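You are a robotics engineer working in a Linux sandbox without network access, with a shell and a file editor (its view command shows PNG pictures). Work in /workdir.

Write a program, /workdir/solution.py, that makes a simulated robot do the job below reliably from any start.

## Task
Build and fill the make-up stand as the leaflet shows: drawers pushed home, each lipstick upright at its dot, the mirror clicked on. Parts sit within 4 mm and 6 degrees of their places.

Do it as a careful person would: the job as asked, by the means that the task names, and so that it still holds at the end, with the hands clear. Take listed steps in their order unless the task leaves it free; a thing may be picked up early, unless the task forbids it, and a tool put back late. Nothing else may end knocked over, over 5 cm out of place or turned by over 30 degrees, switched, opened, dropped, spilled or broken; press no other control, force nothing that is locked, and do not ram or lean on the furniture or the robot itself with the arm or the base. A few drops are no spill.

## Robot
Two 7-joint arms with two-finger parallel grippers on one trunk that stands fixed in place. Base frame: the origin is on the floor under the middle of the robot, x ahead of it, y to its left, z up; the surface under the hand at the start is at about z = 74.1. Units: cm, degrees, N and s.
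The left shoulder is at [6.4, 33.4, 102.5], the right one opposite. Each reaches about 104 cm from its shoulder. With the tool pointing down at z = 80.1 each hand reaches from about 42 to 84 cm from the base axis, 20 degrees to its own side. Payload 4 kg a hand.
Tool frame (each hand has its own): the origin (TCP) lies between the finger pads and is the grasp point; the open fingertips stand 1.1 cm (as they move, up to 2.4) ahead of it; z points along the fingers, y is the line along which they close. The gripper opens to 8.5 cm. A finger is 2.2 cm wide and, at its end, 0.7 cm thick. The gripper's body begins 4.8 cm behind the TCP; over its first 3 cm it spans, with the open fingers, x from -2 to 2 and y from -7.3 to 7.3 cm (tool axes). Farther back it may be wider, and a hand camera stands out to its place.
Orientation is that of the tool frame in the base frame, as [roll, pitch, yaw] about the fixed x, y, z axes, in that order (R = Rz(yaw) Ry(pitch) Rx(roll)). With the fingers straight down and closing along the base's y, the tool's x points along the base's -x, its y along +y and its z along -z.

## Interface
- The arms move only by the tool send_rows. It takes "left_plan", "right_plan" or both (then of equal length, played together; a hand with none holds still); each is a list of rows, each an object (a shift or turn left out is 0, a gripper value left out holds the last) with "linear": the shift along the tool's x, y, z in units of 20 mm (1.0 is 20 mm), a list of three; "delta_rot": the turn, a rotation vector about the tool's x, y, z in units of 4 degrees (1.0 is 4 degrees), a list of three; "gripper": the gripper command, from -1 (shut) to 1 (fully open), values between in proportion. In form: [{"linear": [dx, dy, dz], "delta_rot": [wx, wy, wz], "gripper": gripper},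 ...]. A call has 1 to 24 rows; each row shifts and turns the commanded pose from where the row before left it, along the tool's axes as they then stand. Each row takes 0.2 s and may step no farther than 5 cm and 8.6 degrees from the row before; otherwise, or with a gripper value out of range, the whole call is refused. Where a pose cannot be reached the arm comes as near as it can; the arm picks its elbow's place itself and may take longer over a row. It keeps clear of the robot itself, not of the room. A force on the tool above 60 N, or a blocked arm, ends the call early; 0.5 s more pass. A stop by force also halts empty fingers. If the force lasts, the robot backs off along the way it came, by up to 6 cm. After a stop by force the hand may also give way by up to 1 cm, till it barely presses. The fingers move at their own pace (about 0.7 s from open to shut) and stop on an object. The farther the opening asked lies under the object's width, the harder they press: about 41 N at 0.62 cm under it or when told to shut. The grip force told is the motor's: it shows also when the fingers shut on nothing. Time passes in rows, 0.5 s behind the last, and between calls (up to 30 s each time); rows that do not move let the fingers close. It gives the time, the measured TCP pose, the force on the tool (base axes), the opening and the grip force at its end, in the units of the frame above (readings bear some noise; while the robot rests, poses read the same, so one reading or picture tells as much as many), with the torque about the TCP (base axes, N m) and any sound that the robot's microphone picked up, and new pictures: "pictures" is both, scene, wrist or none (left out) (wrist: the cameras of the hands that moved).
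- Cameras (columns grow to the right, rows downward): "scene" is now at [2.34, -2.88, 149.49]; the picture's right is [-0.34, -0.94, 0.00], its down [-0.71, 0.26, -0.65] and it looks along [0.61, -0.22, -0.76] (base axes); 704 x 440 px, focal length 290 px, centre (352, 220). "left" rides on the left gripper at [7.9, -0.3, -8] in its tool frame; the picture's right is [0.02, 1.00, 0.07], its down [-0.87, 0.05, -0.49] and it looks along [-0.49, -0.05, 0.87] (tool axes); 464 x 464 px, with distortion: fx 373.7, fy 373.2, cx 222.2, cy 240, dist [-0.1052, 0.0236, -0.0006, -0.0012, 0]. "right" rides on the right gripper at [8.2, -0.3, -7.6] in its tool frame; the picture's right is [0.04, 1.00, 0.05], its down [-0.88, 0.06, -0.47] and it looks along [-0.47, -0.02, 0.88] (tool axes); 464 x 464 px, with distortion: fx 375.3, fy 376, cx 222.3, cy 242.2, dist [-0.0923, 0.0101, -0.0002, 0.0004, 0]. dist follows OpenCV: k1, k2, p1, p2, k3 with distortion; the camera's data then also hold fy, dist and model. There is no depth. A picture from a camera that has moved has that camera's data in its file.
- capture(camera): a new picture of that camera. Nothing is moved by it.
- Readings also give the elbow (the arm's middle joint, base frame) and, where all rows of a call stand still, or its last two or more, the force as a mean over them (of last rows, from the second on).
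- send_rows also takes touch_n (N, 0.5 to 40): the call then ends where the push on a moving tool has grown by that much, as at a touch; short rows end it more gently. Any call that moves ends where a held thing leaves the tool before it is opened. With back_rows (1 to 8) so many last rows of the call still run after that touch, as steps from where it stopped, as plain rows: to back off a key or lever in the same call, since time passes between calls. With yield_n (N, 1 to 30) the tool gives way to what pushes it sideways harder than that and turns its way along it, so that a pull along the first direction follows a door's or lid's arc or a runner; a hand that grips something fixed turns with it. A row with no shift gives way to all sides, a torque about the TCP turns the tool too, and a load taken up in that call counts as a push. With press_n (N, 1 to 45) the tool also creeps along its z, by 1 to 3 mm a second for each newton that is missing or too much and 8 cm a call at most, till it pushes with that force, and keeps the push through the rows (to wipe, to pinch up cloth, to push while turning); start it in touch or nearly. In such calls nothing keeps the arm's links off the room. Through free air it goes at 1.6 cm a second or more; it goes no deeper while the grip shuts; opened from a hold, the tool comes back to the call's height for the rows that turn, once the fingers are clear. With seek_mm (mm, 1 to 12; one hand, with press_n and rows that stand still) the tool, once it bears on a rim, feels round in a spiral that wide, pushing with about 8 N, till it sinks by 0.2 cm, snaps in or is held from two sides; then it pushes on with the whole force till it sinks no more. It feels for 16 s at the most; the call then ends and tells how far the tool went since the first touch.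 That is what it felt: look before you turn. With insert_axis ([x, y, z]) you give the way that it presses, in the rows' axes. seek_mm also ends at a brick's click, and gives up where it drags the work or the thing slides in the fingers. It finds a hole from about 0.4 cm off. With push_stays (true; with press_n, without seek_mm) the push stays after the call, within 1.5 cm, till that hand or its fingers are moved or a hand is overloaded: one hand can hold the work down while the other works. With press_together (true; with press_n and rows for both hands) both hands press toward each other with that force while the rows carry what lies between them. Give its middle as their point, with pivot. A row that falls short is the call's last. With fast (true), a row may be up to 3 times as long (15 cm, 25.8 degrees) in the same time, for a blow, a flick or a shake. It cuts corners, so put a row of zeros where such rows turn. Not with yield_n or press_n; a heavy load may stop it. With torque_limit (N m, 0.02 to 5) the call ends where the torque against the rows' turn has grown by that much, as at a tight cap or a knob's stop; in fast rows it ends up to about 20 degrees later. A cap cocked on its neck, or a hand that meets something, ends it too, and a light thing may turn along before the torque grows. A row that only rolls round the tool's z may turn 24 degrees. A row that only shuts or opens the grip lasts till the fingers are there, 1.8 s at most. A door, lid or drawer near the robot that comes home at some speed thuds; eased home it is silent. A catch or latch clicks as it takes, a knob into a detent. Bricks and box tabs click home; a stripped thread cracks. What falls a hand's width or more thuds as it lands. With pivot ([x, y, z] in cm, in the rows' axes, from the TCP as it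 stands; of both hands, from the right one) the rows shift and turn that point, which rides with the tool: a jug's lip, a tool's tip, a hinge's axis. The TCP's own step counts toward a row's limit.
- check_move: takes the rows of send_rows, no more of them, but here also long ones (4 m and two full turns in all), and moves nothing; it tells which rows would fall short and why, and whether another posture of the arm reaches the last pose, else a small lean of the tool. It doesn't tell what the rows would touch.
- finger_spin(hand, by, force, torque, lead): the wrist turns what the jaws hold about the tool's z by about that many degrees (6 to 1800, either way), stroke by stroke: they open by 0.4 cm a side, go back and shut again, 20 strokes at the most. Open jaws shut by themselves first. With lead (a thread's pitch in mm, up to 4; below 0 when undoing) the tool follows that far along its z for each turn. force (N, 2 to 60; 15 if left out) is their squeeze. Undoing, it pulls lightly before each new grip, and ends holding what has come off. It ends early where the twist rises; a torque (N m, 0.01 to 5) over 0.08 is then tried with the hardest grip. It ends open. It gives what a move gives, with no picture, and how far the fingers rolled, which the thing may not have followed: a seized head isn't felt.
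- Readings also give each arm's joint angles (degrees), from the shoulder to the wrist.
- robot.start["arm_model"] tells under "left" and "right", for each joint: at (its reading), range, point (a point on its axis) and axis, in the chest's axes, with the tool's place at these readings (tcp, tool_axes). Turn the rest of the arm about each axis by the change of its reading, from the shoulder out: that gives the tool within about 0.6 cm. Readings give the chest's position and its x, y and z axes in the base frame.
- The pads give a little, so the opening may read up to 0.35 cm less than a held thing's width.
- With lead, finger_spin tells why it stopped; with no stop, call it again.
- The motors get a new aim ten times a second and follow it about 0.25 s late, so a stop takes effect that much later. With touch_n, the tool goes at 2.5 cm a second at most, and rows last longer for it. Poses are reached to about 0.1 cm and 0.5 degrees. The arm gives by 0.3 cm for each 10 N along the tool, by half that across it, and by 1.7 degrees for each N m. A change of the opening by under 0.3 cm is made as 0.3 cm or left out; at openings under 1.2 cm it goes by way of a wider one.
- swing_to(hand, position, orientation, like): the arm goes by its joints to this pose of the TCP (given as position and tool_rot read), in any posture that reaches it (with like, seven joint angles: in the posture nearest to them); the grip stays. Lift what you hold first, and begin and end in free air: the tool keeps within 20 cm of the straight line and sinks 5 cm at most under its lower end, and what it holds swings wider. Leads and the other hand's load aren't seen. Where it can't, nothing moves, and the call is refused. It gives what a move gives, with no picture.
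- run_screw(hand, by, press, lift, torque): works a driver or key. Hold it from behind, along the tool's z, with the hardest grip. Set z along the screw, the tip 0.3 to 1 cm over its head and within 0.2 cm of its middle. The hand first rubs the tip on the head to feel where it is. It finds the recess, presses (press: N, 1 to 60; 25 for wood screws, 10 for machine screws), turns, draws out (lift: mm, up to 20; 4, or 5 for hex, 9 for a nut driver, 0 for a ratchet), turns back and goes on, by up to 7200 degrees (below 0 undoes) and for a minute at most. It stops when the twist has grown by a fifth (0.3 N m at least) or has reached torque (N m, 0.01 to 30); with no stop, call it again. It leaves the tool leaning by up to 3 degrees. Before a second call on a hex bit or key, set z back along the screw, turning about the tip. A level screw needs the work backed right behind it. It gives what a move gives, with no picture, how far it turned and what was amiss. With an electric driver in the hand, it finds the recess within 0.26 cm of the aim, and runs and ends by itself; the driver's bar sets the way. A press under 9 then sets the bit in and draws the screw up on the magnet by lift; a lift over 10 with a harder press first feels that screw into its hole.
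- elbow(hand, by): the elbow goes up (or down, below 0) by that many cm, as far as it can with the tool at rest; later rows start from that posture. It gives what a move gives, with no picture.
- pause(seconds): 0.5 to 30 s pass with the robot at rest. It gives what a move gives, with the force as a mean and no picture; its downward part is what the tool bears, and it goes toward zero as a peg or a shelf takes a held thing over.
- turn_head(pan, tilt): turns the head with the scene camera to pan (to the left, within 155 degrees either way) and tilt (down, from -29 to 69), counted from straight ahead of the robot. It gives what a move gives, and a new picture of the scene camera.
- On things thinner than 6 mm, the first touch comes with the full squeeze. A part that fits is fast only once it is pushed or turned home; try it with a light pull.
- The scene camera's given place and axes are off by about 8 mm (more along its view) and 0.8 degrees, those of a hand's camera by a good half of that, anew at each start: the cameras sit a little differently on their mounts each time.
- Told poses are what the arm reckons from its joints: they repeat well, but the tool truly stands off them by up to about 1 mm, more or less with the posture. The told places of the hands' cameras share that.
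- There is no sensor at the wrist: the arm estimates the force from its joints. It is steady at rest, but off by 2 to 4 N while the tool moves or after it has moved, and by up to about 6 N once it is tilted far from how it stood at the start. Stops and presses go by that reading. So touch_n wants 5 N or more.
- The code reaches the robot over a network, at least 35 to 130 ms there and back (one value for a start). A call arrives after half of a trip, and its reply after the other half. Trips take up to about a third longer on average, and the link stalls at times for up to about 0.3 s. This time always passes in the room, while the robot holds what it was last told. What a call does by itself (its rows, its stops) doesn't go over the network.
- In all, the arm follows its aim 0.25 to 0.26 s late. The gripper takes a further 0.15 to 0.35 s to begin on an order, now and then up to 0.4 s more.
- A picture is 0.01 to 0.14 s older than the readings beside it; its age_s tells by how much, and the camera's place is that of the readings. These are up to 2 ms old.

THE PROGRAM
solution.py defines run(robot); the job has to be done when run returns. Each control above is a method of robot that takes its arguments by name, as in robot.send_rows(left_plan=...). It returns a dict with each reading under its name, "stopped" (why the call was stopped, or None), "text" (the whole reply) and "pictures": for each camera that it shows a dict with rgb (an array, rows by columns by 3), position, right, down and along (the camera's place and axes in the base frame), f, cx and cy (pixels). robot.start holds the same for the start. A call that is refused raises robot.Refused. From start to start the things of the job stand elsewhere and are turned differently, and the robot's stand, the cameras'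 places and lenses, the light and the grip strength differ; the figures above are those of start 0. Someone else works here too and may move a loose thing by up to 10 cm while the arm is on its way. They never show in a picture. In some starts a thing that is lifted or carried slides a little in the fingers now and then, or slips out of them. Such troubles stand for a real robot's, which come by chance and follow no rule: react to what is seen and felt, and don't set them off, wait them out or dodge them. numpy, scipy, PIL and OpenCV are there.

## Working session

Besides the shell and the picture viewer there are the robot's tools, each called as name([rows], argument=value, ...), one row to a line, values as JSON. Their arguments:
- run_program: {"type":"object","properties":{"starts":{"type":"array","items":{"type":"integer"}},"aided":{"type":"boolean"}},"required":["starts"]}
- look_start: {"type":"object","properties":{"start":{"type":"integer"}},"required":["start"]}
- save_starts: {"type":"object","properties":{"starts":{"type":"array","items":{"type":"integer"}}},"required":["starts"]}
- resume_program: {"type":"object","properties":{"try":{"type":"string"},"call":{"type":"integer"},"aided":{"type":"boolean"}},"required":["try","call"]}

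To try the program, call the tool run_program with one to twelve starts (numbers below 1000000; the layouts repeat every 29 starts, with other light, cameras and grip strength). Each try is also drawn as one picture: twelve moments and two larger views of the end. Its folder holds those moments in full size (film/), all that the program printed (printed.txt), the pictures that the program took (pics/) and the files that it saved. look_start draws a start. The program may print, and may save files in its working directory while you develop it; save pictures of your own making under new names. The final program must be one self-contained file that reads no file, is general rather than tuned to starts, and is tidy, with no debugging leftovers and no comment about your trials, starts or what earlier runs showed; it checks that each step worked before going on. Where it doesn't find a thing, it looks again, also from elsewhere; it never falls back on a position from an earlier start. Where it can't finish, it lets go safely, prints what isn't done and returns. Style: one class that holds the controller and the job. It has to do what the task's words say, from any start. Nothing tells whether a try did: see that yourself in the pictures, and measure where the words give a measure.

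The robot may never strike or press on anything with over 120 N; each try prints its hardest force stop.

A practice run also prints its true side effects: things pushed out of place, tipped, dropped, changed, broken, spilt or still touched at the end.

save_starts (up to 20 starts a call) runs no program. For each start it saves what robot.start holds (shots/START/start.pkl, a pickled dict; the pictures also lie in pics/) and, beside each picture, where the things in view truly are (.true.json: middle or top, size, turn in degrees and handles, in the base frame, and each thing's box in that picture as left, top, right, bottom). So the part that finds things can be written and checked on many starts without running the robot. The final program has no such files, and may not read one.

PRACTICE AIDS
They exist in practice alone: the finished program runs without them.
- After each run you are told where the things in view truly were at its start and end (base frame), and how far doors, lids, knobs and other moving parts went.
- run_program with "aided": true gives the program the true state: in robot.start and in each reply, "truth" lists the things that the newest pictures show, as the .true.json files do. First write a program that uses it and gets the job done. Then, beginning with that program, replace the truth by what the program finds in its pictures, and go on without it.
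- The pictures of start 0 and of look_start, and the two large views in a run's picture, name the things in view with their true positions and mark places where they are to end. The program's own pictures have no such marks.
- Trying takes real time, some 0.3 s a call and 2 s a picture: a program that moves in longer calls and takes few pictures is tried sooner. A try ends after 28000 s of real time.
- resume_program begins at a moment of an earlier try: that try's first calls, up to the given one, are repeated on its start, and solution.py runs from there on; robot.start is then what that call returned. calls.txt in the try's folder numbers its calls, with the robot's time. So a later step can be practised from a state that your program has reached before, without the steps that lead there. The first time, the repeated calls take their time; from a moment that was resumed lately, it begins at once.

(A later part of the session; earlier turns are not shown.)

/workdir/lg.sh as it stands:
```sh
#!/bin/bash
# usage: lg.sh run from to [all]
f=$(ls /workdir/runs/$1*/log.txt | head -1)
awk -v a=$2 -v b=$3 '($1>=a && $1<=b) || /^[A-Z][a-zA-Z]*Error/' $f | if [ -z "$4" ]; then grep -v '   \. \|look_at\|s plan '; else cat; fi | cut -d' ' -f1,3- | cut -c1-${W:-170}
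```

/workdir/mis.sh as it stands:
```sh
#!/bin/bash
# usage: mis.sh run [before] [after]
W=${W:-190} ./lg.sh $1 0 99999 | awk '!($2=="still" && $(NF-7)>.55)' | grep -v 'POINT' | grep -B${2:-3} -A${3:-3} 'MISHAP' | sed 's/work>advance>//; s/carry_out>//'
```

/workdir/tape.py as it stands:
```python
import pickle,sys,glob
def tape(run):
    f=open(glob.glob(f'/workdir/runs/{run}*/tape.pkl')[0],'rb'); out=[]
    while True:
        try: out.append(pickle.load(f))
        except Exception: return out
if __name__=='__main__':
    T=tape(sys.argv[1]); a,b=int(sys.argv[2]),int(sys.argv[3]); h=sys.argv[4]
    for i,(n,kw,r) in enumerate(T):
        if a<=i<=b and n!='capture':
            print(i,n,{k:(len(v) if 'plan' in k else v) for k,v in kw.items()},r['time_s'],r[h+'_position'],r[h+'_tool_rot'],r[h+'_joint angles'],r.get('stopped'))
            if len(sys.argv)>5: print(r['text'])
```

```bash
cd /workdir && cat src/k_room.py src/m_job.py
```

```text
    # ------------------------------------------------------------ making room

    def floor_plan(self):
        """Points that cover, seen from above, the holders and each loose thing."""
        clouds = [(None, self.holders)] + [(item, apply(item.pose, item.shape.skin)) for item in self.loose()]
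        return [(item, np.unique(np.round(points[:, :2] / .8) * .8, axis=0)) for item, points in clouds if len(points)]

    def in_the_way(self, floor_plan, frames, area, margin):
        """The things that come within the margin of an area of the stand, with the stand at any of the frames."""
        return [item for item, points in floor_plan if frames and plan_gaps(frames, points, area * self.scale).min() < margin]

    def reach_rating(self):
        """Returns a function that rates a pose of the stand by how hard the remaining work is to do there."""
        jobs = []  # for each, its choices: the tool's pose on the base at the end and on the way in, and each hand's cost to fetch
        for place in self.open_places():
            kind, parts, end, way_in = self.kinds[place.name], self.loose(place.name), place.on_base, shift(z=4)
            built = np.vstack([self.base.shape.skin] + [apply(other.on_base, self.kinds[other.name].shape.skin)
                                                        for other in excluding(self.places, [place]) if other.step <= place.step])
            if place.name == 'drawer':
                tools = [end @ push.frame for push in self.pushes if gap_to(hand_shape(0.), end @ push.frame, built, 1) > .4]
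                jobs.append([(tool, shift(y=-6) @ tool, [0, 0]) for tool in tools])
                end, way_in = end @ shift(y=-RELEASES[-1]), shift(y=RELEASES[-1] - DRAWN_OUT)
            typical = {(tuple(grip.closing), round(grip.lean / 20), grip.flip): grip
                       for grip in sorted(kind.grips, key=lambda grip: -grip.cost - abs(grip.lean) / 100) if grip.cost < 8}
            jobs.append([])
            for grip in typical.values():
                take = [min([hold.cost for hold in self.holds(parts[0], hand, [parts[len(jobs) % len(parts)].pose], grip)],
                            default=100) for hand in SIDES]
                jobs[-1] += [(tool, way_in @ tool, take) for tool in end @ kind.turns[::max(kind.symmetry // 8, 1)] @ grip.frame
                             if gap_to(hand_shape(round(grip.width + .5, 1)), tool, built, 1) > .15]
        ends, entries, takes = map(np.array, zip(*sum(jobs, [])))
        firsts = np.cumsum([0] + [len(job) for job in jobs[:-1]])

        def rating(frame):
            puts = np.array([self.hold_costs(hand, frame @ np.vstack([ends, entries])).reshape(2, -1).max(0) for hand in SIDES]).T
            puts += puts ** 2 / 8
            direct = np.minimum.reduceat(takes + puts, firsts)
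            passed = np.minimum.reduceat(takes, firsts) + np.minimum.reduceat(puts, firsts)[:, ::-1] + 2 * HANDOVER
            return np.minimum(np.minimum(direct, passed).min(1), 300).sum() / 2

        log('jobs', [len(job) for job in jobs])  #D
        return rating

    def plan_stand(self):
        """The way along which to slide the base to where both hands reach it well and the drawers have room in front."""
        start, floor_plan, rating = levelled(self.base.pose, self.height), self.floor_plan(), self.reach_rating()
        corners = np.array([(x, y, 0) for x in FOOTPRINT[0] for y in FOOTPRINT[1]]) * self.scale * .95
        staying = [(item, points) for item, points in floor_plan if not item or item.name not in ('upright', 'back panel', 'deck')]
        tall = np.vstack([points for item, points in staying if item and item.shape.high[2] > 7.5])
        options = []
        for x, y, angle in itertools.product(range(-30, 13, 3), range(-21, 22, 3), range(-165, 166, 15)):
            count, end = int(np.ceil(np.hypot(x, y) / 2 + abs(angle) / 8)), shift(x, y) @ start @ turn(Z, angle)
            if count and not self.margins[cells_of(apply(end, corners))].all():
                continue
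            in_front = self.in_the_way(staying, [end], FORECOURT, 1.3)
            if not all(map(self.movable, in_front)):
                continue
            way = [shift(x * t, y * t) @ start @ turn(Z, angle * t) for t in np.linspace(0, 1, count + 1)]
            blockers = self.in_the_way(floor_plan, way[1:], FOOTPRINT, 1.3)
            handles = (way @ self.stand[-1].place.seat)[1:, :2, 3]
            if all(map(self.movable, blockers)) and (norm(handles[:, None] - tall, axis=2) > 7.5).all():
                crowding = max(7 - plan_gaps([end], tall, FORECOURT * self.scale).min(), 0) ** 2
                clearing = 12 * len(set(map(id, in_front + blockers))) + 15 * sum(item.name == 'drawer' for item in blockers)
                options.append((clearing + 20 * (count > 0) + .7 * count + crowding, way))
        best = np.inf, [start]
        for effort, way in sorted(options, key=lambda option: option[0])[:1200]:
            if effort + 30 < best[0]:
                best = min(best, (effort + rating(way[-1]), way), key=lambda option: option[0])
        log('stand', len(options), 'stay', rating(start), 'best', best[0], rating(best[1][-1]), start, best[1][-1])  #D
        return best[1]

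    def movable(self, item):
        return bool(item) and item.name.endswith(('lipstick', 'drawer')) and not item.stays

    def plan_aside(self, item):
        """A plan to stand a thing on a free spot of the table, out of the stand's way and off its forecourt."""
        others = KDTree(np.vstack([points for other, points in self.floor_plan() if other is not item]))
        outline, way = np.unique(np.round(item.shape.skin * [1, 1, 0]), axis=0), self.way or [self.base.pose]
        here, spots, costs = levelled(item.pose, self.height), [], []
        for x, y, angle in itertools.product(range(-40, 41, 2), range(-60, 61, 2), (0, -45, 45, 90) if item.name == 'drawer' else (0,)):
            spot = shift(x, y) @ here @ turn(Z, angle)
            points = apply(spot, outline)[:, :2]
            inland = self.margins[cells_of(points)].min()
            if inland > 1.5 and others.query(spot[:2, 3])[0] > item.shape.high[0] + 1.5:
                gap = min(others.query(points)[0].min(), plan_gaps(way, points, FOOTPRINT * self.scale).min(),
                          plan_gaps(way[-1:], points, FORECOURT * self.scale).min())
                stretch = min(norm((spot[:3, 3] - shoulder(hand))[:2]) for hand in SIDES)
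                if gap > 1.8:
                    spots.append(spot)
                    costs.append(30 / min(gap, 6) + .15 * np.hypot(x, y) + .02 * abs(angle) + .6 * max(10 - inland, 0)
                                 + .5 * max(abs(stretch - 52) - 12, 0))
        order = np.argsort(costs)[:120:3]
        plan = len(order) and self.plan_carry(item, [spots[i] for i in order], lambda hold: costs[order[hold.place]])
        if not plan:
            item.stays = True
            raise RuntimeError(f'there is no room to put the {item.name} aside')
        log('ASIDE', item.name, plan.put.pose)  #D
        item.place = None
        return plan

    def set_down(self, item, put):
        hand = item.hand
        self.travel(hand, shift(z=3) @ put.pose @ inverse(item.pose))
        self.check_held(item)
        self.measure(self.both_views(hand, item), [item], [self.in_hand_spread(item)])
        self.lower(item, shift(z=-.6) @ put.pose, .9, 6)
        if not self.state['stopped']:
            raise RuntimeError(f'there is no table under the {item.name}')
        self.let_go(hand, put.opening)
        item.pose = levelled(item.pose, self.height)

    def plan_drag(self):
        """The hold on an upright by which the base can be slid farthest along its way, or None."""
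        points, best = self.obstacles(self.stand), None
        frames = np.array(self.way) @ inverse(self.base.pose)
        for upright, hand, grip in itertools.product(self.stand[1:], SIDES, self.kinds['upright'].grips):
            for hold in self.holds(upright, hand, [upright.pose], grip) if (grip.point == (0, 0, 5.2)).all() else ():
                tools = frames @ hold.pose @ grip.frame
                costs, rolls = self.hold_costs(hand, tools), np.unwrap(posture(hand, tools)[:, 6], period=360)
                free = [self.clearance(hand_shape(3.), [tool], points, 1) > .5 for tool in tools]
                hold.count = np.argmin(np.r_[(costs < 14) & (abs(rolls) < 180) & free, False])
                hold.cost += 10 * (len(frames) - hold.count) + costs[:hold.count].max(initial=0)
                if hold.count > 1 and (not best or hold.cost < best.cost):
                    best, hold.opening, hold.part = hold, 3., upright
        return best

    def drag(self, hold):
        """Slides the base by an upright that sits in it, as far along its way as one grip goes."""
        log('DRAG', hold.hand, hold.grip.lean, hold.count, len(self.way))  #D
        hand, frames = hold.hand, np.array(self.way[:hold.count]) @ inverse(self.base.pose)
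        self.approach(hold.part, hold)
        self.grasp(hold.part, hold)
        tools, start = list(frames @ self.aims[hand]), self.tool(hand)
        try:
            if self.arm_gap(hand, tools) < 5:
                self.park(OTHER[hand])
            self.play({hand: [nudged(first, difference(first, second) * t) for first, second in zip(tools, tools[1:])
                              for t in (.25, .5, .75, 1)]}, touch_n=14)
        finally:
            self.base.pose = levelled(self.tool(hand) @ inverse(start) @ self.base.pose, self.height)
            self.let_go(hand, hold.opening)
        for upright in self.stand[1:]:
            upright.pose = seat_of(upright.place)
        self.measure(self.both_views(hand, self.base), [self.base], [ON_TABLE], self.stand[1:])
        self.way = self.way[hold.count - 1:] if apart(self.base.pose, self.way[hold.count - 1])[0] < 1.5 else None

    # ------------------------------------------------------------ the job

    def loose(self, name=None):
        return [item for item in excluding(self.things, self.stand) if name in (None, item.name) and not item.hand]

    def lay_out_places(self):
        """The places of all parts, each with its step in the leaflet and its pose on the part that carries it."""
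        def add(step, name, host, *seat):
            seat = pose(np.array(seat) * self.scale)
            self.places.append(Record(step=step, name=name, host=host, seat=seat, on_base=host.on_base @ seat, part=None))
            return self.places[-1]

        base = Record(part=self.base, on_base=pose())
        for x in SLOTS:
            add(2, 'upright', base, x, SLOT_Y, BASE_TOP - TAB)
        add(3, 'back panel', base, 0, GROOVE_Y, BASE_TOP - TAB)
        deck = add(4, 'deck', base, 0, SLOT_Y, BASE_TOP + STOREY)
        for x in BAYS:
            add(5, 'drawer', base, x, DRAWER_Y, BASE_TOP)
        for shade, x in zip(SHADES, HOLES):
            add(6, shade + ' lipstick', deck, x, HOLE_Y, HOLE_FLOOR)
        for name, xs in CUPS.items():
            for x in xs:
                add(7, name, deck, x, CUP_Y, DECK_TOP)
        add(9, 'mirror', add(8, 'post', deck, 0, CUP_Y, DECK_TOP), 0, 0, POST_TOP)

    def open_places(self):
        return [place for place in self.places if not place.part]

    def plan_delivery(self, places):
        """The cheapest plan to fill one of the places, or None."""
        best = None
        for planner, place in itertools.product((self.plan_carry, self.plan_handover), places):
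            for part in self.loose(place.name):
                ends, extra = [seat_of(place)], lambda hold: 0.
                if place.name == 'drawer':
                    ends, entry = [ends[0] @ shift(y=-out * self.scale) for out in RELEASES], ends[0] @ shift(0, -DRAWN_OUT * self.scale, .15)
                    points = self.obstacles(self.stand + [part])
                    if self.clearance(part.shape, [entry @ shift(0, y, z) for y, z in ((0, 0), (3, 0), (0, 4))], points, 1) < .6:
                        continue

                    def extra(hold):
                        cost = 2 * hold.place + self.strain(hold.hand, (entry @ hold.grip.frame)[None])[0]
                        return cost + self.fit_hand(part, entry, hold.grip, points)[0] if cost < np.inf else cost

                limit = best.cost if best else np.inf
                plan = planner(part, ends, extra, limit) if planner == self.plan_carry or limit > HANDOVER + 8 else None
                if plan:
                    best, part.place = plan, place
        return best

    def plan_step(self):
        """A plan to fill one of the places that come next in the leaflet, or else to make room for that."""
        step = min(place.step for place in self.open_places())
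        places = [place for place in self.open_places() if place.step == step]
        plan = self.plan_delivery(places)
        if plan:
            log_plan(plan, plan.part, 'CHOSEN')  #D
            return plan
        floor_plan = [(item, points) for item, points in self.floor_plan() if self.movable(item)]
        wanted = KDTree(np.vstack([points for item, points in self.floor_plan() if item and item.name == places[0].name]))
        blockers = self.in_the_way(floor_plan, [self.base.pose] * (places[0].name == 'drawer'), FORECOURT, 1.)
        blockers = blockers or [item for item, points in floor_plan if 0 < wanted.query(points)[0].min() < 4]
        if not blockers:
            raise RuntimeError(f'no hand can bring the {places[0].name} to its place')
        return self.plan_aside(min(blockers, key=lambda item: item.shape.radius))

    def read_dots(self):
        """Gives each hole in the holder to the lipstick whose colour its dot has."""
        deck, places = self.landmark(), [place for place in self.places if place.name.endswith('lipstick')]
        dots = np.array([(x, DOT_Y, HOLDER_TOP) for x in HOLES]) * self.scale
        middles, spreads = np.array([COLOURS[shade] for shade in SHADES]).transpose(1, 0, 2)
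        views = self.look_round(apply(deck.pose, dots.mean(0)), 30, 2)
        self.measure_at_stand(views, [], [])
        misfit = np.zeros((len(dots), len(SHADES)))
        for view in views:
            points = apply(deck.pose, dots)
            found = sample(tones(view), project(view, camera_of(view), points))
            misfit += visible(view, points, self.things)[:, None] * norm((found[:, None] - middles) / spreads, axis=2)
        if not misfit.all():
            raise RuntimeError('the dots are not all in sight')
        for place, shade in zip(places, linear_sum_assignment(misfit)[1]):
            place.name = SHADES[shade] + ' lipstick'
        log('DOTS', [place.name[:4] for place in places], np.diag(misfit), (misfit + 99 * np.eye(6)).min(1))  #D
        self.dots_read = True

    def carry_out(self, plan):
        part, hand = plan.part, plan.put.hand
        self.fetch(plan)
        if not part.place:
            return self.set_down(part, plan.put)
        self.heard = ''
        (self.slide_in if part.name == 'drawer' else self.insert)(part, plan.put)
        if part.name == 'mirror':
            self.click_on(part)
        self.let_go(hand, plan.put.opening)
        if part.name != 'drawer':
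            self.look_over(part, hand)
            if not self.seated(part):
                raise RuntimeError(f'the {part.name} does not sit right')
        return self.put_in(part)

    def put_in(self, part):
        self.stand.append(part)
        part.place.part = part

    def open_drawers(self):
        return [part for part in self.stand if part.name == 'drawer' and not self.seated(part)]

    def advance(self):
        """Does the next piece of the work."""
        if not any(map(self.held, SIDES)):
            self.plan = None
            if self.open_drawers():
                return self.push_home(self.open_drawers()[0])
            if self.landmark() is not self.base and not self.dots_read:
                return self.read_dots()
            self.way = (self.way or self.plan_stand()) if self.stand[-1].name == 'upright' else None
            rest = (self.way or [])[1:]
            blockers = list(filter(self.movable, self.in_the_way(self.floor_plan(), rest, FOOTPRINT, 1.3)))
            hold = rest and not blockers and self.plan_drag()
            if hold:
                return self.drag(hold)
            self.plan = self.plan_aside(blockers[0]) if blockers else self.plan_step()
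            if not self.approach(self.plan.part, self.plan.take):
                return None
        elif self.plan.part.place and self.plan.part.name != 'drawer':
            part, put = self.plan.part, self.plan.put
            self.plan.put = self.best_hold(part, self.holds(part, put.hand, [seat_of(part.place)], put.grip), self.obstacles()) or put
        return self.carry_out(self.plan)

    # ------------------------------------------------------------ mishaps

    def still_there(self, item, views):
        """Whether a thing is about where it was, if need be by a closer look; brings its pose up to date."""
        before, upward = item.pose, abs(item.pose[2, :3])
        spread = self.spread(item, np.r_[.25 - .15 * upward, 1 + upward])
        result = fit(item, views, spread, self.things)
        log('still', item.name, result.support, result.amount, difference(before, item.pose))  #D
        if result.support > .52 and result.amount > 15:
            return True
        item.pose = before
        views = self.look_round(apply(before, item.shape.centre), 22 + item.shape.radius, 2)
        share, amount = self.measure(views, [item], [spread])[0], support(sightings(views, [item], self.things))[1]
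        if share < .42 or amount < 15:
            item.pose = before
        return share >= .42 or amount < 15

    def take_out(self, item):
        """Notes that a thing has no place in the stand."""
        self.stand = excluding(self.stand, [item])
        for place in self.places:
            place.part = None if place.part is item else place.part

    def lose(self, item):
        item.pose, item.hand = self.where(item), None
        self.take_out(item)
        self.things = excluding(self.things, [item])
        self.lost.append(item)

    def inspect_stand(self, views):
        """Checks that the stand is where it was, and that each part on top or in front sits in its place."""
        landmark = self.landmark()
        before = landmark.pose
        close = self.look_round(before[:3, 3] + 3 * Z, 36, 4)
        views += close
        if not self.still_there(landmark, close):
            known, self.things = self.things, excluding(self.things, self.stand)
            try:
                landmark.pose = self.find(landmark.name, views, before[:3, 3], [(shift(z=before[2, 3] - self.height), 0.)]).pose
            finally:
                self.things = known
        for part in self.stand:
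            part.pose = part.pose if part is landmark else landmark.pose @ inverse(before) @ part.pose
        self.measure_at_stand(close, [], [])
        for part in self.stand[[part is landmark for part in self.stand].index(True) + 1:][::-1]:
            if not self.still_there(part, close):
                self.lose(part)
            elif not self.seated(part) and part.name not in ('drawer', 'mirror'):
                log('UNSEATED', part.name, self.misplacement(part))  #D
                self.take_out(part)

    def find_again(self, item, views):
        """Finds a thing that has gone from where it was, be it standing, leaning, lying or fallen into its seat."""
        kind, near = self.kinds[item.name], np.r_[apply(item.pose, item.shape.centre)[:2], self.height + 2]
        close = self.look_round(near, 32, 3)
        views += close
        if item.place and item.place.host.part and not item.place.part and apart(item.pose, seat_of(item.place))[0] < 8:
            item.pose = seat_of(item.place)
            if self.measure(close, [item], [IN_STAND])[0] > .55:
                return self.things.append(item)
        stances = [(kind.stance, kind.sunk)] + [(resting(kind.shape, fall), 0.) for fall in kind.falls]
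        stances += [(shift(z=BASE_TOP) @ stance, 0.) for stance, _ in stances if abs(stance[2, 2]) < .1]
        found = self.find(item.name, views, near, stances, height_doubt=.4, tilt_doubt=6)
        log('REFOUND', found.name, found.pose)  #D
        log_fit(self, 'refound', views[-3:], [found])  #D

    def take_stock(self):
        """Looks at the whole table again after a mishap, and finds what has fallen or has been moved."""
        for hand in SIDES:
            for item in self.held(hand) if self.opening(hand) < .06 else ():
                self.lose(item)
            if self.held(hand) and self.plan.failures > 2:
                self.lay_down(hand)
        for hand in sorted(SIDES, key=lambda side: len(self.held(side))):
            self.park(hand)
        views = self.sweep()
        self.inspect_stand(views)
        for item in self.loose():
            if item.name != 'leaflet' and not self.still_there(item, views):
                self.lose(item)
        while self.lost:
            self.find_again(self.lost[0], views)
            self.lost.pop(0)
        for item in self.loose():
            if item.place and item.place.host.part and not item.place.part and self.seated(item):
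                if item.name != 'mirror' or self.clicked():
                    self.put_in(item)
        if self.way and len(self.way) > 1:
            self.way = None

    def lay_down(self, hand):
        """Lays what a hand holds on a free spot of the table."""
        cells = GRID_ORIGIN + CELL * np.argwhere(self.margins > 8)
        room = np.minimum(KDTree(self.obstacles()[:, :2]).query(cells)[0], 14)
        spot = cells[np.argmax(room - .3 * abs(norm(cells - shoulder(hand)[:2], axis=1) - 52))]
        above = pose(np.r_[spot, self.height + 22], self.aims[hand][:3, :3])
        self.travel(hand, above)
        self.move(hand, shift(z=-20) @ above, step=.5, touch_n=7)
        item, = self.held(hand)
        self.let_go(hand, self.opening(hand) + 2)
        self.lose(item)

    def work(self):
        """Goes on with the job from wherever it stands."""
        if not self.stand:
            self.survey()
            self.size_grips()
            self.stand = [self.base]
            self.lay_out_places()
        for _ in range(3 * len(self.places)):
            if self.open_places() or self.open_drawers():
                log_point(self, len(self.stand))  #D
                self.advance()
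        log_point(self, 'end')  #D
        self.plan = None
        self.inspect_stand([])
        log('FINAL', *[w for part in self.stand[1:] for w in (part.name[:4], round(norm(self.misplacement(part)[:3]), 2), round(norm(self.misplacement(part)[3:])))])  #D
        if self.open_places() or self.open_drawers():
            raise RuntimeError('a part is not in its place')

    def run(self):
        troubles, checked = (RuntimeError, LookupError, ValueError, self.robot.Refused), False
        for attempt in range(ATTEMPTS):
            try:
                if attempt and self.stand:
                    self.take_stock()
                self.work()
                checked = True
                break
            except troubles as trouble:
                print(f'Mishap: {trouble}.')
                log('MISHAP', trouble, '>'.join(f.name for f in traceback.extract_tb(trouble.__traceback__)[1:])); log_point(self, 'mishap')  #D
                if self.plan:
                    self.plan.take.grip.cost += 4
                    self.plan.failures += 1
        for hand in SIDES:
            with contextlib.suppress(*troubles):
                if self.held(hand):
                    self.lay_down(hand)
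            with contextlib.suppress(*troubles):
                self.park(hand)
        undone = [item.name for item in self.open_drawers() + self.open_places()] if self.stand else ['the whole stand']
        undone = undone[:1] + [f'{len(undone) - 1} more'] * (len(undone) > 1)  #D
        print('The stand is built and filled.' if checked else f'Not done: {", ".join(undone) or "the last check"}.')
```

```bash
cd /workdir && cat src/z_log.py build.py dry.py t_find.py sub.py
```

```text
# ---------------------------------------------------------------- development only
import pickle, time, os, traceback
np.set_printoptions(precision=2, suppress=True, linewidth=200)
LOG = Record(file=None, t0=time.time(), calls=0, shots=0, talk=False)


def log(*words):
    def text(w):
        if isinstance(w, (float, np.floating)): return f'{w:.2f}'
        if isinstance(w, np.ndarray) and w.shape == (4, 4): return text(np.r_[w[:3, 3], Rotation.from_matrix(w[:3, :3]).as_euler('xyz', degrees=True).round(1)])
        if isinstance(w, np.ndarray): return '[' + ' '.join(f'{x:g}' for x in (w.ravel().round(2) + 0.)) + ']'
        return str(w)
    print(f'{LOG.calls} {time.time() - LOG.t0:.0f}s', *map(text, words), file=LOG.file, flush=True)


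def log_play(self, paths, opening, options):
    if LOG.file:
        for h in paths:
            t = self.tool(h)
            log('   .', h[0], len(paths[h]), t[:3, 3], 'err', t[:3, 3] - self.aims[h][:3, 3], apart(t, self.aims[h])[1], 'F', np.array(self.state[h + '_wrist_force']),
                'open', self.opening(h), options or '', (self.state['stopped'] or '').replace('; the commanded pose is now the measured one', '').replace('the force on the tool changed by as much as was asked', 'touch'), *[l for l in self.state['text'].split('\n') if 'sound' in l or 'heard' in l or 'click' in l or 'thud' in l])


def log_survey(self, views):
    if LOG.file:
        pickle.dump({k: v for k, v in self.__dict__.items() if k != 'robot'}, open('world.pkl', 'wb'))


def log_plan(plan, part, tag='plan'):
    if LOG.file or LOG.talk:
        log(tag, part.name, *([w for h in (plan.take, plan.put) for w in (h.hand, h.grip.point, h.grip.lean, h.cost, h.opening)] + ['meet', plan.meeting and plan.meeting.offered, 'cost', plan.cost] if plan else [None]))


def log_point(self, *words):
    if LOG.file:
        pickle.dump({k: v for k, v in self.__dict__.items() if k != 'robot'}, open(f'state_{LOG.calls}.pkl', 'wb')); log('POINT', *words)


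def overlay(view, all_seen, k=2):
    im = cv2.resize((255 * (view.rgb[:, :, ::-1] / 255) ** .8).astype(np.uint8), None, fx=k, fy=k, interpolation=cv2.INTER_CUBIC)
    for s in all_seen:
        if s.view is view:
            match(s, 1.)
            for p, o, w in zip(s.pixels, s.offsets, s.strength):
                cv2.circle(im, tuple(np.rint(((p + .5) * k - .5) * 8).astype(int).tolist()), 9, (0, 255, 0) if abs(o) < 1.2 and w > .4 else (0, 0, 255), -1, cv2.LINE_AA, 3)
    return im


def log_fit(self, tag, views, items):
    if LOG.file and views:
        os.makedirs('fits', exist_ok=True)
        seen = sightings(views, items, self.things)
        cv2.imwrite(f'fit_{LOG.calls:04d}_{tag}.jpg', np.hstack([overlay(v, seen) for v in views]), [1, 88])
        light = [Record(**{**v.__dict__, 'smooth': None, 'tones': None, 'rgb': cv2.imencode('.png', v.rgb)[1], 'hands': [(h.hand, 2 * abs(h.shape.points[:, 1]).min()) for h in v.hands]}) for v in views]
        with open('fits.pkl', 'ab') as f:
            pickle.dump(dict(call=LOG.calls, tag=tag, views=light, scale=self.scale, height=self.height, items=[[t is i for t in self.things].index(True) for i in items],
                             things=[(t.name, t.pose, t.hand, t.sunk) for t in self.things]), f)


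class Recorder:
    def __init__(self, robot):
        self.robot, self.start, self.Refused = robot, robot.start, robot.Refused
        self.file = open('tape.pkl', 'wb'); self.keep('start', {}, robot.start)

    def keep(self, name, kw, reply):
        reply = dict(reply, pictures={k: dict(p, rgb=cv2.imencode('.png', p['rgb'])[1]) for k, p in (reply.get('pictures') or {}).items()})
        pickle.dump((name, kw, reply), self.file); self.file.flush()

    def __getattr__(self, name):
        def call(**kw):
            reply = getattr(self.robot, name)(**kw); LOG.calls += 1; self.keep(name, kw, reply)
            return reply
        return call
import glob,sys,re
src=''.join(open(f).read() for f in sorted(glob.glob('/workdir/src/[a-y]_*.py')) if 't_mot' not in f)
if 'final' in sys.argv:
    src=''.join(l for l in src.splitlines(True) if not l.rstrip().endswith('#D'))+'\n\ndef run(robot):\n    StandBuilder(robot).run()\n'
else:
    entry=(sys.argv[1:] or ['run'])[0]
    src+=open('/workdir/src/z_log.py').read()+(open('/workdir/extra.py').read() if entry!='run' else '')+f'''

def run(robot):
    LOG.file = open('log.txt', 'w'); LOG.t0 = time.time()
    if robot.start.get('time_s', 1) > 0:
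        builder = StandBuilder.__new__(StandBuilder); path = open('/workdir/resume.txt').read().strip()
        builder.__dict__.update(pickle.load(open(path, 'rb')), robot=Recorder(robot)); log('resumed', path)
        LOG.calls = int(path.split('_')[-1][:-4]) if 'state_' in path else 0
    else:
        builder = StandBuilder(Recorder(robot))
    try:
        builder.{entry}()
    except Exception:
        log(traceback.format_exc()); print(traceback.format_exc()[-120:])
    print('calls', LOG.calls, 'real', round(time.time() - LOG.t0))
'''
open('/workdir/solution.py','w').write(src); compile(src,'solution.py','exec'); print(len(src.splitlines()),'lines')
import sys,os; os.environ['OMP_NUM_THREADS']=os.environ['OPENBLAS_NUM_THREADS']='1'
import dev
from dev import *
class Dry(StandBuilder):
    def picture(self,hand):
        return Record(told=self.tool(hand)@self.mounts[hand].told,name=hand)
    def lower(self,*a): r=super().lower(*a); self.state["stopped"]="touch"; return r
    def approach(self,part,hold): b=part.pose; super().approach(part,hold); part.pose=b; return True
    def measure(self,views,items,spreads,*a,**k):
        for t in items:
            if not t.hand and getattr(t,'place',None) and t.name!='drawer':
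                S=min(seat_of(t.place)@self.kinds[t.name].turns,key=lambda f:apart(f,t.pose)[1])
                if apart(S,t.pose)[0]<.5: t.pose=S
        if len(views)<2 and len(items)>1: self.blind.append(items[0].name)
        return [1.]*len(items)
    def grasp(self,part,hold): self.w=hold.grip.width; super().grasp(part,hold); self.w=0; self.grasps+=1
    def read_dots(self): self.dots_read=True
    def inspect_stand(self,*a): pass
class Fake:
    class Refused(Exception): pass
    def __init__(self,p): self.p=p; self.rows=0
    def check_move(self,**kw): return dict(text='')
    def elbow(self,**kw): return self.p.state
    def send_rows(self,**kw):
        p=self.p; s=dict(p.state,stopped=None,text='',heard='snap'); LOG.calls+=1
        for h in SIDES:
            if h+'_plan' in kw:
                T=p.tool(h)
                for r in kw[h+'_plan']:
                    st=np.r_[np.array(r['linear'])*2,np.array(r['delta_rot'])*4]; assert norm(st[:3])<5 and norm(st[3:])<8.6,st
                    T=nudged(T,st); self.rows+=1
                    if 'gripper' in r: s[h+'_opening']=max((r['gripper']+1)/2*8.5,p.w if r['gripper']==-1 else 0)
                s[h+'_position']=T[:3,3]; s[h+'_tool_rot']=Rotation.from_matrix(T[:3,:3]).as_euler('xyz',degrees=True); s[h+'_joint angles']=posture(h,[T])[0]
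        return s
def one(i):
    LOG.file=open(f'/workdir/w/dry{i}.txt','w'); LOG.calls=0; LOG.t0=t0=time.time(); dev.log_point=lambda s,*w: log('POINT',*w); dev.log_play=lambda *a:0; dev.sightings=lambda *a:0; dev.support=lambda *a:(1,99)
    p=ready(f'/workdir/w/{i}.pkl'); p.__class__=Dry; p.robot=Fake(p); p.w=0; p.grasps=0; p.blind=[]; p.state=dict(p.state)
    for h,side in SIDES.items():
        p.parks[h]=shift(44,side*max(44,side*p.base.pose[1,3]+42),108)@FINGERS_DOWN; T=p.aims[h]=p.parks[h].copy()
        p.state.update({h+'_position':T[:3,3],h+'_tool_rot':Rotation.from_matrix(T[:3,:3]).as_euler('xyz',degrees=True),h+'_joint angles':posture(h,[T])[0]})
    err=''
    try: p.work()
    except Exception as e: err=repr(e)+' in '+'>'.join(f.name for f in traceback.extract_tb(e.__traceback__)[2:]); log(traceback.format_exc()); pickle.dump({k:v for k,v in p.__dict__.items() if k!='robot'},open(f'/workdir/w/fail{i}.pkl','wb'))
    L=open(LOG.file.name).read().split('\n'); C=[l.split() for l in L if 'CHOSEN' in l]
    hard=[f"{w[3]}{float(w[-1]):.0f}{'' if w[-3]=='None' else 'H'}" for w in C if float(w[-1])>24]
    faults=[round(float(l.split()[5]),1) for l in L if 'travel fault' in l and float(l.split()[5])>4]
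    return f"{i}: {len(p.stand)-1}/19 grasps {p.grasps} drags {sum('DRAG' in l for l in L)} rows {p.robot.rows} {time.time()-t0:.0f}s {' '.join(hard)} faults {faults} {'blind '+str(p.blind) if p.blind else ''} {err}"
if __name__=='__main__':
    import multiprocessing as mp
    ids=sys.argv[1:] or sorted((os.path.basename(f)[:-4] for f in glob.glob('/workdir/w/[0-9]*.pkl')),key=int)
    with mp.Pool(2) as P:
        for r in P.imap(one,ids): print(r,flush=True)
import dev
from dev import *
def at(run,call):
    """builder at a saved point with the present kinds"""
    d=pickle.load(open(glob.glob(f'/workdir/runs/{run}*/state_{call}.pkl')[0],'rb')); p=StandBuilder.__new__(StandBuilder); p.__dict__.update(d); s=p.scale; p.kinds=all_kinds(); p.scale=1.; p.resize(s); p.robot=None; p.awkward=[]; p.pushes=[]
    for t in p.things+p.lost: t.shape=p.kinds[t.name].shape
    return p
def views(p,run,a,b): return [v for v in tape_views(p,run,b) if v.call>a]
def sub(f,a,b,n=1):
    f='/workdir/'+f if '.' in f else __import__('glob').glob(f'/workdir/src/{f}_*.py')[0]
    s=open(f).read(); assert s.count(a)==n or (n==0 and a in s),(f,s.count(a),a); open(f,'w').write(s.replace(a,b))
def redef(f,name,text):
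    """replace a function or method by name"""
    import re,glob
    f=glob.glob(f'/workdir/src/{f}_*.py')[0]; L=open(f).read().split('\n')
    i=[k for k,l in enumerate(L) if re.match(r'( {4})?def '+name+r'\(',l)]; assert len(i)==1,(name,i); i=i[0]
    ind=len(L[i])-len(L[i].lstrip()); j=i+1
    while j<len(L) and (not L[j].strip() or len(L[j])-len(L[j].lstrip())>ind): j+=1
    while not L[j-1].strip(): j-=1
    new=text.strip('\n').split('\n') if text.strip() else []
    if not new:
        while j<len(L) and not L[j].strip(): j+=1
    open(f,'w').write('\n'.join(L[:i]+new+L[j:]))
```

```bash
cd /workdir && cat dev.py | head -80; ./mis.sh 030_start2 8 6 | head -120
```

```text
import glob,pickle,time,sys
for _f in sorted(glob.glob('/workdir/src/[a-e]_*.py')): exec(compile(open(_f).read(),_f,'exec'))
open('/tmp/cls.py','w').write(''.join(open(f).read() for f in sorted(glob.glob('/workdir/src/[f-m]_*.py'))))
for _f in ('/tmp/cls.py','/workdir/src/z_log.py'): exec(compile(open(_f).read(),_f,'exec'))
def wire(im,view,body,F,k=1,col=(0,255,255)):
    C=camera_of(view)
    for P in apply(F,body.corners):
        if apply(inverse(C),P)[:,2].min()>1: cv2.polylines(im,[cv2.convexHull((project(view,C,P)*k).astype(np.int32))],True,col,1,cv2.LINE_AA)
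def sheet(ims,cols,f='/workdir/v/a.jpg'):
    ims=list(ims)
    while len(ims)%cols: ims.append(0*ims[0])
    cv2.imwrite(f,np.vstack([np.hstack(ims[i:i+cols]) for i in range(0,len(ims),cols)]),[1,92])
def ray(v,u):
    K=np.array([[v.focal[0],0,v.centre[0]],[0,v.focal[1],v.centre[1]],[0,0,1]])
    x=cv2.undistortPoints(np.array([[u]],float),K,np.array(v.lens,float))[0,0];C=camera_of(v);return C[:3,3],unit(C[:3,:3]@np.r_[x,1])
def plan_map(p,extra=()):
    im=cv2.cvtColor(np.uint8(p.table*110),8)
    def put(P,col):
        c=np.clip(np.rint((P[:,:2]-GRID_ORIGIN)/CELL).astype(int),0,np.array(GRID_CELLS)-1); im[c[:,0],c[:,1]]=col
    put(p.holders,(0,0,255))
    for t in p.things: put(apply(p.where(t),t.shape.skin),{'post':(0,255,0),'mirror':(255,0,255)}.get(t.name,(0,255,255)))
    for P,col in extra: put(P,col)
    return im[::-1,::-1].copy()
from tape import tape
class Replay:
    """plays back a recorded run; raises EOFError where the calls differ"""
    class Refused(Exception): pass
    def __init__(self,run):
        self.T=tape(run); self.i=0; self.start=self.dec(self.T[0][2])
    def dec(self,r): return dict(r,pictures={k:dict(p,rgb=cv2.imdecode(p['rgb'],1)) for k,p in r['pictures'].items()})
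    def __getattr__(self,name):
        def call(**kw):
            self.i+=1; LOG.calls=self.i
            if self.i>=len(self.T) or self.T[self.i][0]!=name: raise EOFError((self.i,name))
            return self.dec(self.T[self.i][2])
        return call
def tape_views(p,run,upto=9999):
    """all views of a run, made for builder p"""
    R=Replay(run); out=[]; keep=p.state,p.robot; p.robot=R
    for i,(n,kw,r) in enumerate(R.T[:upto+1]):
        if n=='capture': R.i=i-1; v=p.picture(kw['camera']); v.call=i; out.append(v)
        else: p.state=r
    p.state,p.robot=keep; return out
def world(run):
    R=Replay(run); p=StandBuilder(R); p.__dict__.update(pickle.load(open(glob.glob(f'/workdir/runs/{run}*/world.pkl')[0],'rb'))); return p
def old_world(i):
    import vt
    D=vt.survey(i,'010' if i in (9,25) else '011'); p=StandBuilder(Record(start=D[0])); p.__dict__.update(pickle.load(open(f'/workdir/w/{i}.pkl','rb'))); V=[]
    for s in D[1:]:
        p.state=s; p.robot.capture=lambda camera: p.state; V+=[p.picture(h) for h in SIDES]
    return p,V
def crops(p,V,t,centre=None,half=None,n=8,size=200,draw=True):
    """zoomed crops of a thing in the views that show it"""
    c=apply(placed(t,V[0]),t.shape.centre if centre is None else centre); half=half or t.shape.radius*1.1; out=[]
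    for v in sorted(V,key=lambda v:norm(v.told[:3,3]-c)):
        if t.hand: c=apply(placed(t,v),t.shape.centre if centre is None else centre)
        C=camera_of(v,t)
        if inside(v,project(v,C,c)) and visible(v,c[None],[])[0] or t.hand:
            u=project(v,C,c); r=half*v.focal[0]/norm(C[:3,3]-c); k=size/2/r
            M=np.array([[k,0,size/2-k*u[0]],[0,k,size/2-k*u[1]]]); im=cv2.warpAffine(np.uint8(255*(v.rgb[:,:,::-1]/255)**.8),M,(size,size),flags=cv2.INTER_CUBIC)
            for s in sightings([v],[t],p.things) if draw else ():
                match(s,1.)
                for q,o,w in zip(s.pixels,s.offsets,s.strength): cv2.circle(im,tuple(np.rint((M@np.r_[q,1])*8).astype(int).tolist()),8,(0,255,0) if abs(o)<1.2 and w>.4 else (0,0,255),-1,cv2.LINE_AA,3)
            out.append(im)
    return (out+[np.zeros((size,size,3),np.uint8)]*n)[:n]
def offline(i,run):
    p=StandBuilder(Replay(run)); p.__dict__.update(pickle.load(open(f'/workdir/w/{i}.pkl','rb'))); return p,tape_views(p,run,60)
def ready(f):
    """a builder from a saved world, with the present kinds, as after the survey"""
    d=pickle.load(open(f,'rb')); p=StandBuilder.__new__(StandBuilder); p.__dict__.update(d); s=p.scale; p.kinds=all_kinds(); p.scale=1.; p.resize(s)
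    p.things=[t for t in p.things if t]
    for t in p.things: t.shape=p.kinds[t.name].shape
    p.holders=p.holders[KDTree([item.pose[:2, 3] for item in p.things if p.kinds[item.name].stance[2, 3]]).query(p.holders[:,:2])[0] < 6]
    p.stand=[]; p.pushes=[]; p.awkward=[]; p.way=p.plan=None; p.lost=[]; p.heard=''; p.dots_read=False
    for t in p.things: t.stays=False; t.place=None
    if 'margins' not in d:
        patch=cv2.fillConvexPoly(0*p.table,cv2.convexHull(np.int32(cells_of(p.obstacles(p.loose('leaflet')))).T[:,::-1].copy()),1); p.margins=CELL*cv2.distanceTransform(patch|p.table&cv2.dilate(patch,np.ones((70,70))),cv2.DIST_L2,3)
    p.size_grips(); p.stand=[p.base]; p.places=[]; p.lay_out_places(); p.settled=False; return p
def draw_plan(p,way=(),k=3.2):
    im=np.zeros((int(75*k),int(150*k),3),np.uint8); px=lambda P:np.int32(np.c_[(80-P[:,1])*k,(105-P[:,0])*k])
139 travel fault right 1.02 ease 6.91 [-159 3 -180 109 4 47 16] 5 22 [44 -44 108 180 0 0] [48.78 18.35 88.89 112.5 -6.4 102.2]
142 measure back panel 0.89 [0.04 -0.02 0.12 0.01 0.03 -0.11] base 0.67 [0.03 0.12 0 -0.04 -0.09 -0.14] [-0.1 -0.02 0.01 -0.01 -0.13 0.12]
148 short back panel 0.08
152 measure back panel 0.90 [0.06 0.18 -0.06 2.24 0.09 -0.15] base 0.67 [0.01 -0.23 0.03 0.07 -0.04 0.19] [-0.13 0 -0.08 0.07 -0.15 0.05]
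152 PLACED back panel [0.05 -0.06 -0.02 -1.63 0.04 -0.13]
152 CHOSEN deck right [2.8 -0.3 2.7] 30 5.62 6.50 right [2.8 -0.3 2.7] 30 7.75 6.50 meet None cost 13.37
153 travel fault right 1.68 ease -1.68 [46 37 0 97 85 27 -66] 7 20 [48.78 18.35 88.89 112.5 -6.4 102.2] [78.5 -8.26 83.9 180 -30 2.2]
157 measure deck 0.87 [0.01 0.12 0.04 0.09 0.06 -0.02]
163 MISHAP stopped in row 4 (right hand): the held thing left the tool; the commanded pose is now the measured one insert>travel>follow
194 measure base 0.71 [0 -0.16 -0.04 0.46 0.1 0.01] [-0.06 0.02 0.06 -0.16 -0.03 0.1] [-0.08 -0.05 0.01 0.18 -0.17 -0.02] [-0.04 0.06 0.04 -0.13 0.07 0.03]
201 likeliest deck 0.60 6 [85.16 -8.51 74.13]
201 REFOUND deck [85.16 -8.51 74.13 0.3 0.3 -178.1]
201 CHOSEN deck right [2.8 -0.3 2.7] 30 8.18 6.50 right [2.8 -0.3 2.7] 30 6.59 6.50 meet None cost 14.77
206 measure deck 0.44 [-0.85 -0.48 0.03 0.21 -0.01 0.17]
206 CHOSEN deck right [2.8 -0.3 2.7] 30 5.36 6.50 right [2.8 -0.3 2.7] 30 9.42 6.50 meet None cost 14.79
--
223 measure deck 0.49 [-0.18 -0.04 -0.06 -0.11 -0.13 0.17] base 0.70 [-0.29 0.1 0.05 0.03 0.05 0.15] [0 0.11 0.07 -0.19 -0.05 0.04]
229 short deck 0.79
232 measure deck 0.48 [-0.2 -0.01 -0.03 -0.18 -0.23 0.02] base 0.66 [-0.14 -0.14 -0.02 0.03 -0.01 -0.15] [-0.01 0.03 0.05 -0.03 -0.06 0.06]
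236 short deck 0.78
239 measure deck 0.48 [0.06 0 0.01 -0.05 0 0.09] base 0.64 [0.06 0.09 0.02 0.02 -0.01 -0.02] [0 0.07 0.09 -0.11 -0.05 0.08]
245 short deck 0.75
248 measure deck 0.47 [-0.13 0 0.01 -0.03 -0.39 0.06] base 0.65 [-0.08 -0.08 0.01 0.02 -0.02 0.1] [0.02 0.02 0.03 -0.03 -0.01 0]
252 short deck 0.76
253 MISHAP the deck does not go in insert
253 travel fault left 3.32 ease -3.32 [-165 8 180 115 24 53 91] 15 33 [42.51 10.12 97.16 127.8 20.2 131.9] [44 60.92 108 180 0 0]
279 measure base 0.75 [0.26 -0.03 -0.02 0.03 0.07 -0.01] [0.11 0.04 0.01 -0.1 0.16 -0.03] [0.1 0.04 0.01 -0.1 0.16 -0.03] [0.03 -0.02 -0.02 -0.02 0.02 0.08]
279 still onyx lipstick 0.26 113.32 [-0.65 -0.25 -0.03 0.22 -0.7 0]
286 measure onyx lipstick 0.16 [-0.24 0.16 0.02 -0.5 -0.01 0] [-0.01 -0.02 0 0.02 -0.01 0]
296 likeliest onyx lipstick 0.46 19 [64.97 -7.55 75.02]
296 REFOUND onyx lipstick [64.97 -7.55 75.02 93.5 -0.2 -135.8]
--
306 measure deck 0.48 [0.15 0.01 0.01 0.03 -0.47 -0.06] base 0.64 [-0.3 0.02 0.06 0.01 0 0.12] [-0.01 0.03 0.04 -0.05 -0.05 0.02]
312 short deck 0.76
315 measure deck 0.48 [0 0 -0.02 -0.07 -0.01 -0.04] base 0.65 [0.02 -0.02 0 0.03 0.01 -0.03] [-0.02 0.04 0.04 -0.05 -0.09 0.03]
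318 short deck 0.74
321 measure deck 0.46 [-0.08 -0.03 -0.01 0.22 -0.16 -0.36] base 0.65 [-0.05 0.02 -0.01 0.02 0.02 0.02] [-0.02 0.01 0.05 -0.04 -0.07 0.08]
324 short deck 0.77
327 measure deck 0.47 [0.09 0.02 0.01 -0.14 -0.04 0.13] base 0.64 [-0.01 0.02 0.02 0.02 0.03 0] [-0.01 0.02 0.05 -0.05 -0.03 0.07]
333 short deck 0.75
334 MISHAP the deck does not go in insert
334 travel fault left 3.73 ease -3.73 [-160 8 180 116 28 53 91] 14 33 [42.32 10.17 97.34 127.8 20.1 131.6] [44 60.92 108 180 0 0]
359 measure base 0.76 [-0.03 0 0.04 -0.09 0.18 0.05] [-0.09 0.02 0.07 -0.2 -0.1 0] [0.06 0.06 0.02 -0.11 0.02 0.03] [0.06 0.06 0.02 -0.11 0.02 0.02]
359 still onyx lipstick 0.55 187.45 [-0.23 0.01 -0.09 -0.41 -0.82 0]
363 travel fault left 3.45 ease -3.45 [-165 8 -180 115 24 53 91] 14 33 [44 60.92 108 180 0 0] [42.46 10.03 97.45 127.8 20.1 131.6]
367 measure deck 0.48 [0.23 0.04 -0.3 0.12 -6.04 0.13] base 0.63 [-0.22 -0.06 -0.01 -0.02 -0.02 -0.16] [-0.06 0.06 0.03 -0.08 -0.09 0.04]
372 short deck 0.81
375 measure deck 0.48 [-0.06 -0.01 -0.02 0 0.12 0.06] base 0.64 [-0.05 -0.01 0.01 0.02 0.04 0.12] [-0.03 0.02 0.05 -0.02 -0.13 0.01]
381 short deck 0.79
384 measure deck 0.47 [-0.02 0 0 -0.04 0.03 0.13] base 0.66 [0.01 -0.01 -0.04 -0.01 0.01 -0.08] [-0.06 0.02 0.01 -0.02 -0.13 0.06]
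390 short deck 0.82
393 measure deck 0.47 [-0.05 -0.02 0 0.15 -0.32 -0.18] base 0.67 [-0.03 0.08 0.04 0.01 0.03 0.11] [-0.01 0.01 0.04 -0.03 -0.07 -0.03]
397 short deck 0.82
398 MISHAP the deck does not go in insert
398 travel fault right 21.40 ease -21.40 [4 76 0 1 -37 95 -106] 10 13 [62.19 15.08 86.71 179.9 37.5 -96.1] [79.6 -9.6 96.1 179.9 37.5 -96.1]
399 TANGLED right [22.5 55.6 -12.8 64.6 -30.4 42.5 -104.3] [79.6 -9.6 96.1 179.9 37.5 -96.1]
399 travel fault left 3.45 ease -3.45 [-165 8 180 115 24 53 91] 15 33 [42.46 10.03 97.45 127.8 20.1 131.6] [44 60.92 108 180 0 0]
402 travel fault right 21.40 ease -21.40 [4 76 0 1 -37 95 -106] 16 19 [44 -44 108 180 0 0] [79.6 -9.6 96.1 179.9 37.5 -96.1]
403 MISHAP the right arm cannot get there take_stock>lay_down>travel
403 travel fault right 21.40 ease -21.40 [18 67 0 1 0 112 -18] 10 15 [44 -44 108 180 0 0] [79.6 -9.6 96.1 180 0 0]
404 TANGLED right [-23.2 12 -8.4 86.7 1.2 81.3 15] [79.6 -9.6 96.1 180 0 0]
404 travel fault right 21.40 ease -21.40 [18 67 0 1 0 112 -18] 10 15 [44 -44 108 180 0 0] [79.6 -9.6 96.1 180 0 0]
```

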